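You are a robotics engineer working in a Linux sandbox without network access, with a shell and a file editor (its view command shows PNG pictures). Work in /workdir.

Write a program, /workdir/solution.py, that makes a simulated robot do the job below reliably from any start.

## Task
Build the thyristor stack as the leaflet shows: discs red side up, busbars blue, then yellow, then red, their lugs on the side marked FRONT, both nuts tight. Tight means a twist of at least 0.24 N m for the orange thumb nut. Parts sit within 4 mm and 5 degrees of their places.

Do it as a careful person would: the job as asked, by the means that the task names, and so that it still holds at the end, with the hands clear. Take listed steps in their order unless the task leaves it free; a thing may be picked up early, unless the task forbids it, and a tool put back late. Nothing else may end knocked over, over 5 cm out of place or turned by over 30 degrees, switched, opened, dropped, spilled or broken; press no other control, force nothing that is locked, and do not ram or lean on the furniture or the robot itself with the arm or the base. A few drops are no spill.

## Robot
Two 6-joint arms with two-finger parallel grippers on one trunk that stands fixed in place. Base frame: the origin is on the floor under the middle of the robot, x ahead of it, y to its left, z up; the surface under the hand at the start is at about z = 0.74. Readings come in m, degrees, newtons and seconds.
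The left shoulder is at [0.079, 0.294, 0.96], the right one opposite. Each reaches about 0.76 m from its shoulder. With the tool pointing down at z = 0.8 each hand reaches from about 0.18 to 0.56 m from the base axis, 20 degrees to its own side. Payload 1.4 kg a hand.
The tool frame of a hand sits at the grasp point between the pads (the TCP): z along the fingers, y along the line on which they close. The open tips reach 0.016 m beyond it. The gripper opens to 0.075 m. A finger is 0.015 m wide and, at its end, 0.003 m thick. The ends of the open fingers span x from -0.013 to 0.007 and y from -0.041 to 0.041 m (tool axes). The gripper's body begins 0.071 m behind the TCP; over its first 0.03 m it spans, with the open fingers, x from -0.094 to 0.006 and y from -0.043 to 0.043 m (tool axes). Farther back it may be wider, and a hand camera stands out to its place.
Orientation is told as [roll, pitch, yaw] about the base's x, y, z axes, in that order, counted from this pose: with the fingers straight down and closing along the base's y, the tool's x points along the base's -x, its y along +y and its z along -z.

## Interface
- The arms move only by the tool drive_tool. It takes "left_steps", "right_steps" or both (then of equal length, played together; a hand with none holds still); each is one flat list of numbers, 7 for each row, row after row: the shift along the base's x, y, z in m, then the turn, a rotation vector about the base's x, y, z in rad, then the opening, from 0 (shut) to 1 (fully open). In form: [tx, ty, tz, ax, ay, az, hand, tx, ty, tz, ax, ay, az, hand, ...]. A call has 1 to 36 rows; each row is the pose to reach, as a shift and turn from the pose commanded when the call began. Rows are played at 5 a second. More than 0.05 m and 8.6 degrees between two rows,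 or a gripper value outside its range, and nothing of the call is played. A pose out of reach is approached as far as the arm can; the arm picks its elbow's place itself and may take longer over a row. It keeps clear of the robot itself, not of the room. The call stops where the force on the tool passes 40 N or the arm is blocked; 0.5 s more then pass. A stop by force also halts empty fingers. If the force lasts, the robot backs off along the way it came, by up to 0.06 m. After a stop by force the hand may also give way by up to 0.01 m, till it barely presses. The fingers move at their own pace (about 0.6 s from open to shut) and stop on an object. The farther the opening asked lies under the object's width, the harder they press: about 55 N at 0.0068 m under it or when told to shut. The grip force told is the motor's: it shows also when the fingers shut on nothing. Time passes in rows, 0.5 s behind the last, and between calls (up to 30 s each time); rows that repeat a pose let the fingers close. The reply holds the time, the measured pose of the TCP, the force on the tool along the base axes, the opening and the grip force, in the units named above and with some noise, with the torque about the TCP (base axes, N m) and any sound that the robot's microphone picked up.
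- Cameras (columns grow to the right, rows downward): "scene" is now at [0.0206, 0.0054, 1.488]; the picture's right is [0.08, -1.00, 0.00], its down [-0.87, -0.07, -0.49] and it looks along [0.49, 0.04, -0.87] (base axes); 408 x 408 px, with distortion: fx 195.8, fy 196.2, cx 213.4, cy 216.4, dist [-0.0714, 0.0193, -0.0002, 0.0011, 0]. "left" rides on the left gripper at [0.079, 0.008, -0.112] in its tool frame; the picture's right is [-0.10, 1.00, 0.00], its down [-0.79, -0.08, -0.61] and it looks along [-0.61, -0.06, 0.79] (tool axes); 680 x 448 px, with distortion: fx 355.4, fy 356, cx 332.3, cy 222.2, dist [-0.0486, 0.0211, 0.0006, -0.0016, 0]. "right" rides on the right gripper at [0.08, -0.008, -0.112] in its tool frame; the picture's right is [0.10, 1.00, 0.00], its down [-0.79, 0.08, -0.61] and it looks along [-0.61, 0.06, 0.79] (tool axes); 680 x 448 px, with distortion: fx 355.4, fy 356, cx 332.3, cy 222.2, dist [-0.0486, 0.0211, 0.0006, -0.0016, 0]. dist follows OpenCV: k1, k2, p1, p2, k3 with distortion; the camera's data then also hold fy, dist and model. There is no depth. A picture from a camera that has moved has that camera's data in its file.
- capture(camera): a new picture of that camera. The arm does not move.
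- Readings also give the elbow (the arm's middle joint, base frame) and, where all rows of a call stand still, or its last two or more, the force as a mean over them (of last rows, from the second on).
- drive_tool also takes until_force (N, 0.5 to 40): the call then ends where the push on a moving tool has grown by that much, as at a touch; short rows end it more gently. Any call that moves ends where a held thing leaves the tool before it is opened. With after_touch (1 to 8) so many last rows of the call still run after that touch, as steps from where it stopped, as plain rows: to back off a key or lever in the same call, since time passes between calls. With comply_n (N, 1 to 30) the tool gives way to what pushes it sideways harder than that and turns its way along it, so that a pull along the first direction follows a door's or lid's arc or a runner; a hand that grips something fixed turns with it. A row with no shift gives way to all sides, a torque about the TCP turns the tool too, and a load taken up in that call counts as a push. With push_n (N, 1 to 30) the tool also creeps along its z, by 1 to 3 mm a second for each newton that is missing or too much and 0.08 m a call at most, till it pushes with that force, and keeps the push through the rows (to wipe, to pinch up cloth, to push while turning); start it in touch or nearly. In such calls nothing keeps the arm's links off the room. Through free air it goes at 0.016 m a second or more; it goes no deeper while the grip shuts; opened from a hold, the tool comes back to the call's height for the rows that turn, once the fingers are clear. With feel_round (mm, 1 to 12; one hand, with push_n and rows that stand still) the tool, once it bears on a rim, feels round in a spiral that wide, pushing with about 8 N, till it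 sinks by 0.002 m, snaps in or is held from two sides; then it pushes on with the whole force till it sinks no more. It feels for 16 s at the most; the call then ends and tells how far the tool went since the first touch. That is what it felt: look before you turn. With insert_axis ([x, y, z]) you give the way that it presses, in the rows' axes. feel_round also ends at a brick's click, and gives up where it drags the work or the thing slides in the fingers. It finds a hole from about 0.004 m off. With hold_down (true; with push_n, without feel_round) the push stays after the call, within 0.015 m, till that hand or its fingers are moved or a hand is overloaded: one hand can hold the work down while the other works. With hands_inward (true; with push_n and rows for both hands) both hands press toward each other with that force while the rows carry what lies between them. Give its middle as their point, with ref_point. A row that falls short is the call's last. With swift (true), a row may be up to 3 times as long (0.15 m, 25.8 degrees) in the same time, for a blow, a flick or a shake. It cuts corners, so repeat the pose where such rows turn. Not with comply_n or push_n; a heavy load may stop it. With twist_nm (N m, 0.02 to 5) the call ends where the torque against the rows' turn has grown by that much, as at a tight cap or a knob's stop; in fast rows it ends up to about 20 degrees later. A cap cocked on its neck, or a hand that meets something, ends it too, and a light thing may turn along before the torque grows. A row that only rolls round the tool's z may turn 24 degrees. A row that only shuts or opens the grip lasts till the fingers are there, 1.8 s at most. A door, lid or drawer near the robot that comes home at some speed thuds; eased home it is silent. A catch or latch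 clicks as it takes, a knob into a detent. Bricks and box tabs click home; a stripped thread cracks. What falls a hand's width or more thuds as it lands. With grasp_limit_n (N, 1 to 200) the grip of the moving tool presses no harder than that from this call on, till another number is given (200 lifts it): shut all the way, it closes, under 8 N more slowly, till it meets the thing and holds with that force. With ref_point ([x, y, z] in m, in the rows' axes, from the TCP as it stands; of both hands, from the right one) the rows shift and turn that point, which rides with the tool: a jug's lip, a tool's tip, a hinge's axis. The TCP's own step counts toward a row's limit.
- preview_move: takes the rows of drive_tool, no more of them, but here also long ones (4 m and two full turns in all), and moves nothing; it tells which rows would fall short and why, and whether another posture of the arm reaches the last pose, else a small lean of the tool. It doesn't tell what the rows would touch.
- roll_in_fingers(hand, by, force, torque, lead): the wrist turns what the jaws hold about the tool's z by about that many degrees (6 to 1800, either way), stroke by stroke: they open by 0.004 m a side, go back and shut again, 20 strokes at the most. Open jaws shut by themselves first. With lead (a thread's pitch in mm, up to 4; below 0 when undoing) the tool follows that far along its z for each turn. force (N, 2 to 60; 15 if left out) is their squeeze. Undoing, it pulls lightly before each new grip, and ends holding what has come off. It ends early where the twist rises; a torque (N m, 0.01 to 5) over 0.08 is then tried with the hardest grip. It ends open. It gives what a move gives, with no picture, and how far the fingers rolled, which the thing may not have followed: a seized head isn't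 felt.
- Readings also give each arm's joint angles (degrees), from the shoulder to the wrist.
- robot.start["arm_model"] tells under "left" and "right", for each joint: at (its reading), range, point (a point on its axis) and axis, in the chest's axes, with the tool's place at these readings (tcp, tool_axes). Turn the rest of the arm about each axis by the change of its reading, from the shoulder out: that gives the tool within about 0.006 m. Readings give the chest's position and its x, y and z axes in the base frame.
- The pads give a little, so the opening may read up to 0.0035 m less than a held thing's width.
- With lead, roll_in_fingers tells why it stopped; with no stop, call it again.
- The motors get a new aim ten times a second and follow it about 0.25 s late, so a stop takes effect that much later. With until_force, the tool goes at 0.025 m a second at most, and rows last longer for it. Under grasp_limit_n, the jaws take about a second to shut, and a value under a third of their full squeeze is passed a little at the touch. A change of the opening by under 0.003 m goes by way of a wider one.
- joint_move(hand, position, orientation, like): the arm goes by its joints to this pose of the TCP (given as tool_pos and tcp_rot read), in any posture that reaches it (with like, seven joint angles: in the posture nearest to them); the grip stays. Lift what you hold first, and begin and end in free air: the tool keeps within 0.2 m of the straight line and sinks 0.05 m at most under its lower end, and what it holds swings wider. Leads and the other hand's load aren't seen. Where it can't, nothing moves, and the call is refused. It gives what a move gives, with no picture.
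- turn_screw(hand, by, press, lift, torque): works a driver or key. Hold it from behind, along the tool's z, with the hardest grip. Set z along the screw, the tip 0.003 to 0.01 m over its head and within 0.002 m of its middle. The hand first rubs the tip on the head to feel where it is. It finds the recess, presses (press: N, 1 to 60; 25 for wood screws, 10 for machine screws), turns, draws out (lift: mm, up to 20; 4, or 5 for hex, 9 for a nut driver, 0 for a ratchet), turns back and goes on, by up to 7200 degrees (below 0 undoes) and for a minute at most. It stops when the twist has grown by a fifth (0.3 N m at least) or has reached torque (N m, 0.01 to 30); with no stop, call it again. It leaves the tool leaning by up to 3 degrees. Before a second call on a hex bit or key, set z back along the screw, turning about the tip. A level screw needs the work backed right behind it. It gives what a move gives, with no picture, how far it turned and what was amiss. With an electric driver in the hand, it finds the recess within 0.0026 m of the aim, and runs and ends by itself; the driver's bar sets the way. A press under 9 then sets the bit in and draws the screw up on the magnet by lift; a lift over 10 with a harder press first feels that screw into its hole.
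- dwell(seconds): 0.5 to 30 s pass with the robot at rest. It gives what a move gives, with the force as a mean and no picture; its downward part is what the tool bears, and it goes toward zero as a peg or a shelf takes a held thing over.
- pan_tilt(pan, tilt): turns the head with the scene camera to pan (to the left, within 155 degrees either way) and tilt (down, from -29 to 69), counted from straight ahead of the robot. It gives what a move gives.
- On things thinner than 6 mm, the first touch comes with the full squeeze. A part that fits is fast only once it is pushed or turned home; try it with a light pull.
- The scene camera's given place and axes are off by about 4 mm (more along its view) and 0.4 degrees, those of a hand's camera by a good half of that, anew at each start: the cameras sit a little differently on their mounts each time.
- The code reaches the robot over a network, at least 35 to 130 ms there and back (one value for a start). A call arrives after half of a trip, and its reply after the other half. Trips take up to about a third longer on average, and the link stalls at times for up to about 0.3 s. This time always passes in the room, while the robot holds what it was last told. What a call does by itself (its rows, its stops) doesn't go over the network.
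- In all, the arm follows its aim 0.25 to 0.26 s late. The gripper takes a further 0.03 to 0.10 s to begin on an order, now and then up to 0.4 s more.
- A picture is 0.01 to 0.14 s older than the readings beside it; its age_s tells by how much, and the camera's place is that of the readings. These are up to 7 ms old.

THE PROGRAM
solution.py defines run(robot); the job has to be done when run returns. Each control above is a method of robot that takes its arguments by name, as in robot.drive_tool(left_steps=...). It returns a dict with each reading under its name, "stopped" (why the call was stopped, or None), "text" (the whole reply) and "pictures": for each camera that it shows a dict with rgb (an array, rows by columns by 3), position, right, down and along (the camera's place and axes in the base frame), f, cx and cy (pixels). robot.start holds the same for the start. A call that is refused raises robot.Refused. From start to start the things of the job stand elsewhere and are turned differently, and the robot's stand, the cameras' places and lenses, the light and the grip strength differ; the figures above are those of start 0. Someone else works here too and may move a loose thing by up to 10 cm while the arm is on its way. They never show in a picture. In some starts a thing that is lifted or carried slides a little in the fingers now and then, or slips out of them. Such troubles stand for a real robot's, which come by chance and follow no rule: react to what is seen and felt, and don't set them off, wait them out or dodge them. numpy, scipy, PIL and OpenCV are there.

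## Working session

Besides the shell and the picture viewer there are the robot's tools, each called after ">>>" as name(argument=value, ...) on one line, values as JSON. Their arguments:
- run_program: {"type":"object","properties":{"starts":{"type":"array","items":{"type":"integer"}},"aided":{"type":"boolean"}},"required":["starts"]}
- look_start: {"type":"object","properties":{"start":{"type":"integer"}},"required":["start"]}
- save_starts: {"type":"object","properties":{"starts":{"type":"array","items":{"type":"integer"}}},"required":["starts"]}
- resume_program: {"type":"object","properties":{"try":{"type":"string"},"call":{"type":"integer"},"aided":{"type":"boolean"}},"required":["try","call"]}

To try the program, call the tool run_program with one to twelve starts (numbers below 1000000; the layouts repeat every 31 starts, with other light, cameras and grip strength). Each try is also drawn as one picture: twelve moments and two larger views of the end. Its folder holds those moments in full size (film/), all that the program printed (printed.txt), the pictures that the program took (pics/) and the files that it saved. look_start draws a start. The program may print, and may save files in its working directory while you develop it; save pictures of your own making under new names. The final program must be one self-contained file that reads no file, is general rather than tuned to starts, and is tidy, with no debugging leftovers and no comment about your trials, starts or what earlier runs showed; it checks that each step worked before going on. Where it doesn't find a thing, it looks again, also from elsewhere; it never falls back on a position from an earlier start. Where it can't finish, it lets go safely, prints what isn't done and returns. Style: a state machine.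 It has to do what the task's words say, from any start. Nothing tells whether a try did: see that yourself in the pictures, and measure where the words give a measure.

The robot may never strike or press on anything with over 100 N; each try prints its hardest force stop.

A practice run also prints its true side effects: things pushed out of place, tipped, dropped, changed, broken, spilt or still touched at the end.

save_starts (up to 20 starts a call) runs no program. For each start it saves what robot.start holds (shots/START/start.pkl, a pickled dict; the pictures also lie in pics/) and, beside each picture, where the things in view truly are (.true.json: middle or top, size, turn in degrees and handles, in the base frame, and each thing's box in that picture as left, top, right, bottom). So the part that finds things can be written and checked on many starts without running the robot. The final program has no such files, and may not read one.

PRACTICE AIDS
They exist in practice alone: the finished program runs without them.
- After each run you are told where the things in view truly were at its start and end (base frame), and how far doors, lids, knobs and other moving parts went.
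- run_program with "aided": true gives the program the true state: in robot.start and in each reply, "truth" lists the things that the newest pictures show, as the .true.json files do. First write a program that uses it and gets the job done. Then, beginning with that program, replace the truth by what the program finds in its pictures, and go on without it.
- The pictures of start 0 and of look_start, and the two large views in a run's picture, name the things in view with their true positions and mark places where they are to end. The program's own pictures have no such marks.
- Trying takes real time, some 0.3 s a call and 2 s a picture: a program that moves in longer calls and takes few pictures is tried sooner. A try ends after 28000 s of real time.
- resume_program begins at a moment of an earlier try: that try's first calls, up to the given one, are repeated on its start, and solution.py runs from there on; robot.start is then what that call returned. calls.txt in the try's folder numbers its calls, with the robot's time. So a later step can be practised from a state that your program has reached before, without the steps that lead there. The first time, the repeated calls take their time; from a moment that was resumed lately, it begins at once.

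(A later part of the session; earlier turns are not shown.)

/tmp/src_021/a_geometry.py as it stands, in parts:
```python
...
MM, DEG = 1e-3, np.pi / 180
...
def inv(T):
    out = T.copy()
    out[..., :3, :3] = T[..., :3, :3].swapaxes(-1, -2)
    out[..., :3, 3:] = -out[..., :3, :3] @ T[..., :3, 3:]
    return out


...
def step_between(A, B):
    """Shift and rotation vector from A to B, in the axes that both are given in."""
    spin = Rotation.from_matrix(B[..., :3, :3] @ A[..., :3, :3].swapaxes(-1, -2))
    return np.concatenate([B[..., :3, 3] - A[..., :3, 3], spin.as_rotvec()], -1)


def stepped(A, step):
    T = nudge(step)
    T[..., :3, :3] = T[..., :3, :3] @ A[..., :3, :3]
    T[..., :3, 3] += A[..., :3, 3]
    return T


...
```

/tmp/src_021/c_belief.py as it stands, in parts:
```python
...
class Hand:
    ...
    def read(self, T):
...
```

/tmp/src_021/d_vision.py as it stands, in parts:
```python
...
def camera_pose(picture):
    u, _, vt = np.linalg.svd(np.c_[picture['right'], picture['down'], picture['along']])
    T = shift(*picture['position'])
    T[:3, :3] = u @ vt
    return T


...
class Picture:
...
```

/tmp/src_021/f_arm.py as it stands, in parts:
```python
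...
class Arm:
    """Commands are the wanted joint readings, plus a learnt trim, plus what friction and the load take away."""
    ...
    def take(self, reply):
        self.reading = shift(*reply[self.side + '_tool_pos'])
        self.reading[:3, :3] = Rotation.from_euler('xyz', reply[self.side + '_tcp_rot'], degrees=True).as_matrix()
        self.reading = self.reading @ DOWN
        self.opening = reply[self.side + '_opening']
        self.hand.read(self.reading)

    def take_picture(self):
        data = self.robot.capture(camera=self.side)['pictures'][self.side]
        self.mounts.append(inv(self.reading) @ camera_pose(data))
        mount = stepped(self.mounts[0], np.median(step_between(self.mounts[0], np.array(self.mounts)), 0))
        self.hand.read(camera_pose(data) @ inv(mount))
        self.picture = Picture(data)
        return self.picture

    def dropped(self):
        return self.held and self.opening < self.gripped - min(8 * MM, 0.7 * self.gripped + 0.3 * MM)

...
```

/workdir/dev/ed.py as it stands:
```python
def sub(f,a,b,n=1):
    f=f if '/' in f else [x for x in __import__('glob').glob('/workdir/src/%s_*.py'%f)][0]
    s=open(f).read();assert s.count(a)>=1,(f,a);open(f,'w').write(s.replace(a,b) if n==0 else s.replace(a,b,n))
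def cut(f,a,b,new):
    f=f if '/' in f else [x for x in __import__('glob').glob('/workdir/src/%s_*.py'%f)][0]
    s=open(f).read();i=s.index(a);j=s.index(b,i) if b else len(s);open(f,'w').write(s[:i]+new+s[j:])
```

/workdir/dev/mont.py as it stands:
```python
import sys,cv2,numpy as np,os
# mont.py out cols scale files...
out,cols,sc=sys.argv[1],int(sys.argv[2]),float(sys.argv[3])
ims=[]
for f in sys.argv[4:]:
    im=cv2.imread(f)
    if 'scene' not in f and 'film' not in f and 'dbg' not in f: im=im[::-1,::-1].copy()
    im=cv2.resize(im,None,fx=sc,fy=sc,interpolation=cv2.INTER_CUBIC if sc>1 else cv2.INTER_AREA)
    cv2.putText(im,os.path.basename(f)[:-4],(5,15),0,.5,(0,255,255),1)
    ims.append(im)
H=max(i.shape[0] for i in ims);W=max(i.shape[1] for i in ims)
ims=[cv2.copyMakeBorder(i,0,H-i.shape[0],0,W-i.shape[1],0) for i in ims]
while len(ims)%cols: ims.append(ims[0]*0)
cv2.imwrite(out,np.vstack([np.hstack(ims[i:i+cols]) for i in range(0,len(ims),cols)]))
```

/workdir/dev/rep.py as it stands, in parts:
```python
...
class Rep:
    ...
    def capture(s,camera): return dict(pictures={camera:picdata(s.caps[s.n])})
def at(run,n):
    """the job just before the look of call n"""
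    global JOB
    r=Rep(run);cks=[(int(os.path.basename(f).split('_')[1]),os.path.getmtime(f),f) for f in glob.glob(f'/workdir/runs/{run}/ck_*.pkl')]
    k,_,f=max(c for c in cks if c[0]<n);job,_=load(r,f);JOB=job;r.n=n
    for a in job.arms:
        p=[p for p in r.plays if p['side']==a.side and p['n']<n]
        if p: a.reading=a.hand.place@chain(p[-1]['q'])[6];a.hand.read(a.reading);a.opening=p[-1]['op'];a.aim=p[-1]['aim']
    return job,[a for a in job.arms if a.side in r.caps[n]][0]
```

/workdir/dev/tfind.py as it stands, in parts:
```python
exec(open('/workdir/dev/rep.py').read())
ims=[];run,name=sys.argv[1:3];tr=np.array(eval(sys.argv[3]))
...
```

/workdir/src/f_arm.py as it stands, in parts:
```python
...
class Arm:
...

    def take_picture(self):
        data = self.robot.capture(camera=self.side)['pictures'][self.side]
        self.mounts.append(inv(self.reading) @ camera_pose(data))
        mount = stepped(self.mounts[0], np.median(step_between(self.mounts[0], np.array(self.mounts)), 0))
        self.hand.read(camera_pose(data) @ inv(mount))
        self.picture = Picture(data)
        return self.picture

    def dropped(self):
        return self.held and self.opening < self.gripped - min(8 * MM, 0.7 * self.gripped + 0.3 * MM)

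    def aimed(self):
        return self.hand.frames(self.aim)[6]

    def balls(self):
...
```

```bash
cd /workdir; cat > /tmp/e.py <<'EOF'
exec(open('/workdir/dev/ed.py').read())
cut('f','    def take_picture(self):','    def dropped(','''    def take_picture(self):
        """Take a picture; take it anew while the arm still swings."""
        for _ in range(3):
            before, data = self.hand.q, self.robot.capture(camera=self.side)['pictures'][self.side]
            self.mounts.append(inv(self.reading) @ camera_pose(data))
            mount = stepped(self.mounts[0], np.median(step_between(self.mounts[0], np.array(self.mounts)), 0))
            self.hand.read(camera_pose(data) @ inv(mount))
            if abs(self.hand.q - before).max() < 0.35 * DEG:
                break
            self.take(self.robot.dwell(seconds=0.5))
        self.picture = Picture(data)
        return self.picture

''')
sub('/workdir/dev/rep.py',"def at(run,n):","""    def dwell(s,seconds): return None
_take=Arm.take
Arm.take=lambda s,r:r and _take(s,r)
def at(run,n):""")
EOF
python3 /tmp/e.py; grep -E "wiggle|both .* n [01] " runs/021_*/log.txt | cut -c6-230; grep -hE "both.*seat" runs/021_*/log.txt | sed 's/.*both \([a-z]*\) .*seat/\1/' | sort | column -c 200
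```

```text
021_start2/log.txt:#171  wiggle 2.5 [-0.25  2.42  4.77  0.6   0.27  0.08] -> [-0.22  2.71  4.76  0.69  0.07 -0.42]
021_start2/log.txt:#176  both yell n 1 r0.89/54/2 l0.51/43/3 moved 1.8 true-est [-1.67 -2.92 -0.99] tilt 0  seat [-0.41  1.19  1.27  0.45 -0.78 -0.07]
021_start2/log.txt:#223  both cool n 1 l0.94/95/2 r0.78/9/0 moved 2.0 true-est [-0.72 -3.07  1.1 ] tilt 0  seat [-1.16  1.62  0.1   1.19 -0.01 -0.04]
021_start2/log.txt:#228  both cool n 1 l0.81/96/5 r0.28/101/0 l0.85/96/2 r0.29/101/1 r0.89/104/0 l0.33/94/8 moved 2.2 true-est [-0.68 -3.38  1.14] tilt 0  seat [-1.5   2.1   0.03  0.5   0.24  0.15]
021_start2/log.txt:#253  both disc n 1 l0.80/61/0 r0.00/0/inf moved 1.1 true-est [-0.83 -2.98  0.67] tilt 0  seat [ 0.43  0.82 -0.52  0.08  0.24  0.  ]
021_start4/log.txt:#245  both disc n 1 r0.62/53/0 l0.00/0/inf r0.62/48/1 l0.00/0/inf l0.00/0/inf r0.62/48/1 moved 0.5 true-est [-1.34 -2.77  0.42] tilt 0  seat [ 0.28  0.02 -0.34  0.64 -0.2   0.01]
021_start5/log.txt:#45  both insu n 1 r0.79/61/3 l0.51/55/16 r0.87/61/3 l0.52/58/20 l0.63/63/4 r0.21/61/0 moved 3.0 true-est [ 4.32 14.79  2.02] tilt 0  seat [ 0.35 -0.2  -2.19  1.6  -0.41  0.  ]
021_start5/log.txt:#213  wiggle 2.5 [ 0.9  -0.27  4.77  0.51  0.07 -0.04] -> [-0.34 -0.32  3.34  0.31 -0.06  0.02]
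021_start5/log.txt:#307  both disc n 1 l0.65/62/1 r0.00/0/inf l0.66/62/1 r0.00/0/inf r0.00/0/inf l0.66/62/1 moved 0.5 true-est [ 2.57 11.94  0.22] tilt 0  seat [ 0.51  0.5  -0.02 -0.13  1.38 -0.  ]
021_start6/log.txt:#50  wiggle 2.5 [-0.08 -0.36  3.56 -0.05  0.   -0.23] -> [-0.27 -1.23  4.45 -0.23 -0.04 -0.19]
021_start6/log.txt:#146  wiggle 2.5 [-1.28  0.08  6.13  0.41  0.72  0.23] -> [-1.46  0.43  6.43  0.09  1.02  0.55]
021_start6/log.txt:#147  wiggle 4.0 [-1.46  0.43  6.43  0.09  1.02  0.55] -> [-1.5   0.4   6.41  0.19  1.13  0.49]
021_start6/log.txt:#203  both disc n 0 r0.15/48/0 l0.63/38/0 r0.43/61/26 l0.68/37/0 l0.68/37/0 r0.15/48/0 moved 1.9 true-est [ -9.09 -11.71  -0.65] tilt 3  inhand [ 1.26 -0.26 -0.47  0.37  0.75 -0.16]
021_start6/log.txt:#298  both cool n 1 l0.94/95/1 r0.00/0/inf moved 1.3 true-est [-9.78 -8.88  0.59] tilt 0  seat [-1.02  0.69  0.47  1.09 -0.13 -0.89]
021_start6/log.txt:#449  both insu n 1 l0.67/33/1 r0.48/44/0 l0.70/33/0 r0.53/45/0 r0.57/40/0 l0.67/33/6 moved 1.0 true-est [-10.01  -9.86  -1.19] tilt 0  inhand [ 0.51 -1.32 -0.46 -0.5  -0.11  0.15]bash: column: command not found
```

```bash
cd /workdir; grep -hE "both.*seat" runs/021_*/log.txt | sed 's/.*both \([a-z]*\) .*seat/\1/' | sort | paste - - - | tr -s ' '; grep -E "^#(21[0-9]|22[0-9]) " runs/021_start2/log.txt | cut -c1-200; rm -f m.png; python3 dev/mont.py m.png 1 0.5 runs/021_start2/both_{223,228,253}.jpg
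```

```text
blue [ 0.49 0.79 0.3 -0.42 -0.04 0.56]	blue [ 1.18 1.43 1.62 1.14 -1.15 -0.05]	blue [-0.54 0.11 0.38 0.16 -0.24 0.45]
blue [-1.31 2.55 -0.53 -1.77 -1.15 -1.18]	clam [ 0.18 -1.49 -0.1 -2.29 0.21 -0.04]	clam [ 1.44 -0.48 -0.08 -0.75 0.16 0.11]
clam [-1.24 0.22 -0.4 1.27 0.08 0.24]	clam [-1.34 1.3 0.19 0.63 0.13 -0.15]	cool [ 0.08 1.09 0.51 0.81 -0.05 -0.4 ]
cool [-0.42 1.08 0.05 0.57 -0.11 -0.32]	cool [-0.8 0.83 0.2 0.98 -0.18 -0.49]	cool [-0.98 0.77 0.49 0.69 -0.01 -0.54]
cool [-1.02 0.69 0.47 1.09 -0.13 -0.89]	cool [-1.04 1.11 0.4 1.45 0.32 -0.28]	cool [-1.07 1.04 -0.24 1.39 -0.33 -0.91]
cool [-1.13 0.84 0.11 0.21 0.32 -0.26]	cool [-1.15 0.56 -0.2 1.32 -0.38 -0.58]	cool [-1.16 1.62 0.1 1.19 -0.01 -0.04]
cool [-1.21 1.07 -0.07 0.62 0.26 -0.57]	cool [-1.3 1.55 -0.05 0.01 0.29 -0.2 ]	cool [-1.3 -0.82 0.28 0.47 -0.09 -0.23]
cool [-1.5 2.1 0.03 0.5 0.24 0.15]	disc [ 0.11 0.39 -0.09 -0.16 0.48 -0.04]	disc [ 0.14 0.59 -0.17 -0.43 -0.1 0.03]
disc [ 0.27 0.35 -0.27 0.45 0.15 -0.09]	disc [ 0.28 0.02 -0.34 0.64 -0.2 0.01]	disc [ 0.43 0.82 -0.52 0.08 0.24 0. ]
disc [ 0.51 0.5 -0.02 -0.13 1.38 -0. ]	disc [ 0.53 0.23 -0.09 -0.54 0.57 -0.09]	disc [ 0.82 0.42 -0.39 -0.17 -0.24 -0.02]
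disc [-0.03 0.57 -0.28 0.23 -0.3 -0.02]	disc [-1.12 -0.26 -0.48 -0.84 0.52 -0.04]	disc [-2.13 0.96 -3.3 0.43 -1.29 0. ]
disc [0.4 0.07 0.16 0.56 0.09 0.02]	insu [ 0.1 0.42 0.04 -0.66 -0.17 -0.01]	insu [ 0.35 -0.2 -2.19 1.6 -0.41 0. ]
insu [-0.04 0.84 0.06 0.26 -0.04 -0.03]	insu [-0.09 0.98 -0.05 0.65 0.01 0.04]	insu [-0.23 -0.09 -0.16 0.13 0.63 0.07]
insu [-0.74 -0.42 0.12 0.5 -0.1 -0. ]	insu [-0.9 -0.33 -0.31 -1.01 1.38 0.01]	insu [-0.93 -0.5 0.19 -0.46 0.7 0. ]
insu [-1.16 0.04 1.12 1.44 -0.37 -0. ]	red [-0.83 -0.24 0.38 -0.07 0.12 -0.5 ]	red [-1.25 0.3 0.41 0.44 -0.25 0.22]
red [-1.3 0.58 0.5 0.31 -0.13 0.25]	red [-1.3 -0.05 0.76 -0.4 -0.07 0.1 ]	yell [ 0.07 -0.59 0.44 0.46 -0.48 0.56]
yell [-0.07 1.3 0.59 0.61 -0.17 -0.46]	yell [-0.26 -0.8 0.6 -2.24 0.23 -0.02]	yell [-0.41 1.19 1.27 0.45 -0.78 -0.07]
yell [-0.9 1.09 0.68 0.31 0.09 -0.17]		
#210  look r seen 3 innov 1.0   inhand [ 0.  0.  0. -0. -0.  0.]
#210  both cool n 2 l0.80/85/1 r0.79/28/3 moved 2.3 true-est [-0.98 -2.89  1.04] tilt 0  inhand [-0.72 -0.71  0.3  -0.46 -0.04  0.54]
#212  look l seen 10 innov 0.0   inhand [-0.72 -0.7   0.3  -0.46 -0.04  0.53]
#213  look r seen 3 innov 0.5   inhand [-0.72 -0.73  0.29 -0.45 -0.04  0.56]
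#213  both cool n 2 l0.77/84/1 r0.75/28/1 moved 0.6 true-est [-0.86 -2.92  1.74] tilt 0  inhand [-0.39 -0.62  0.46 -0.47  0.01  0.63]
#221 CHECK 663s 
#222  look l seen 7 innov 0.1  
#223  look r seen 1 innov 0.3  
#223  both cool n 1 l0.94/95/2 r0.78/9/0 moved 2.0 true-est [-0.72 -3.07  1.1 ] tilt 0  seat [-1.16  1.62  0.1   1.19 -0.01 -0.04]
#227  look l seen 2 innov 1.5 yell!0.29/24/0 
#228  look r seen 10 innov 0.5  
#228  both cool n 1 l0.81/96/5 r0.28/101/0 l0.85/96/2 r0.29/101/1 r0.89/104/0 l0.33/94/8 moved 2.2 true-est [-0.68 -3.38  1.14] tilt 0  seat [-1.5   2.1   0.03  0.5   0.24  0.15]
#228 CHOOSE 686s 
#228 FETCH 686s disc right cost 3.8 lean 66 at [0. 0. 8.] w50 from [ -61. -201.]/37 to STACK tilt 1 z 104
```

View /workdir/m.png

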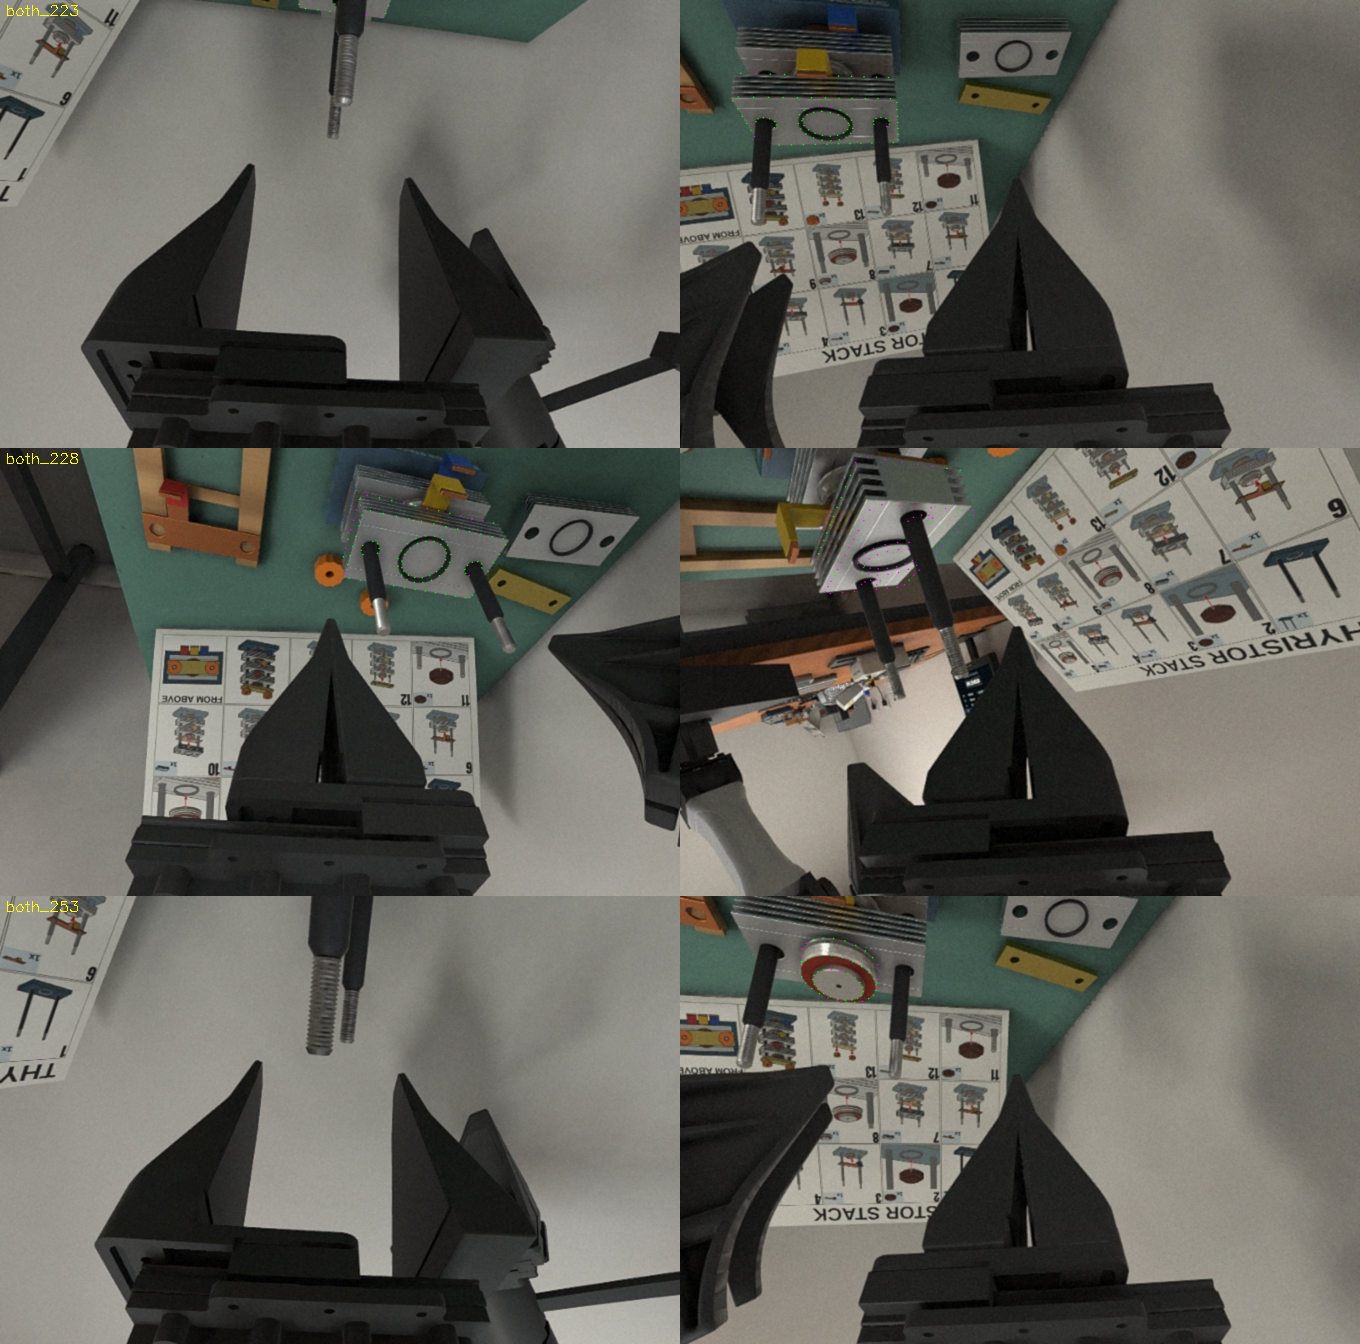

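```bash
cd /workdir; ls; ls src dev; wc -l src/*.py; cat dev/build.py
```

```text
dev
m.png
pics
runs
shots
solution.py
src
start0
survey.py
survey2.py
t2.txt
dev:
base.py
build.py
cams.pkl
cams2.pkl
col.pkl
col.py
col2.py
collect.py
crop.py
dbg.py
det.py
dims.pkl
e1.py
e2.py
ed.py
err.pkl
fing.py
hooks.py
kin.py
lab.py
lib.py
mock.py
mockdrop.py
mont.py
off.py
plays.py
rep.py
scene.py
see0.py
src_v1
t1.py
t10.py
t11.py
t12.py
t13.py
t2.py
t3.py
t4.py
t5.py
t6.py
t7.py
t8.py
t9.py
tfind.py
x_haul.py
x_nut.py
x_prev.py

src:
a_geometry.py
b_shapes.py
c_belief.py
d_vision.py
e_room.py
f_arm.py
g_eyes.py
h_planner.py
m_job.py
z_run.py
   167 src/a_geometry.py
   355 src/b_shapes.py
   180 src/c_belief.py
   227 src/d_vision.py
   134 src/e_room.py
   141 src/f_arm.py
   264 src/g_eyes.py
   428 src/h_planner.py
   653 src/m_job.py
     8 src/z_run.py
  2557 total
import sys,glob
# build.py [KEY=value ...] [extra.py]
opt=dict(RESUME='None',STOP_AT='99',VERBOSE='0',MAX_TROUBLES='6');extra=[]
for a in sys.argv[1:]:
    if '=' in a: k,v=a.split('=',1);opt[k]=repr(glob.glob('/workdir/runs/%s*'%v)[0]) if k=='RESUME' else v
    else: extra.append(open(a).read())
src='\n\n'.join(open(f).read().strip('\n')+'\n' for f in sorted(glob.glob('/workdir/src/[a-y]_*.py')))
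open('/workdir/solution.py','w').write(src+open('/workdir/dev/hooks.py').read()+open('/workdir/dev/dbg.py').read()+''.join('%s=%s\n'%kv for kv in opt.items())+'\n'.join(extra))
print(opt)
```

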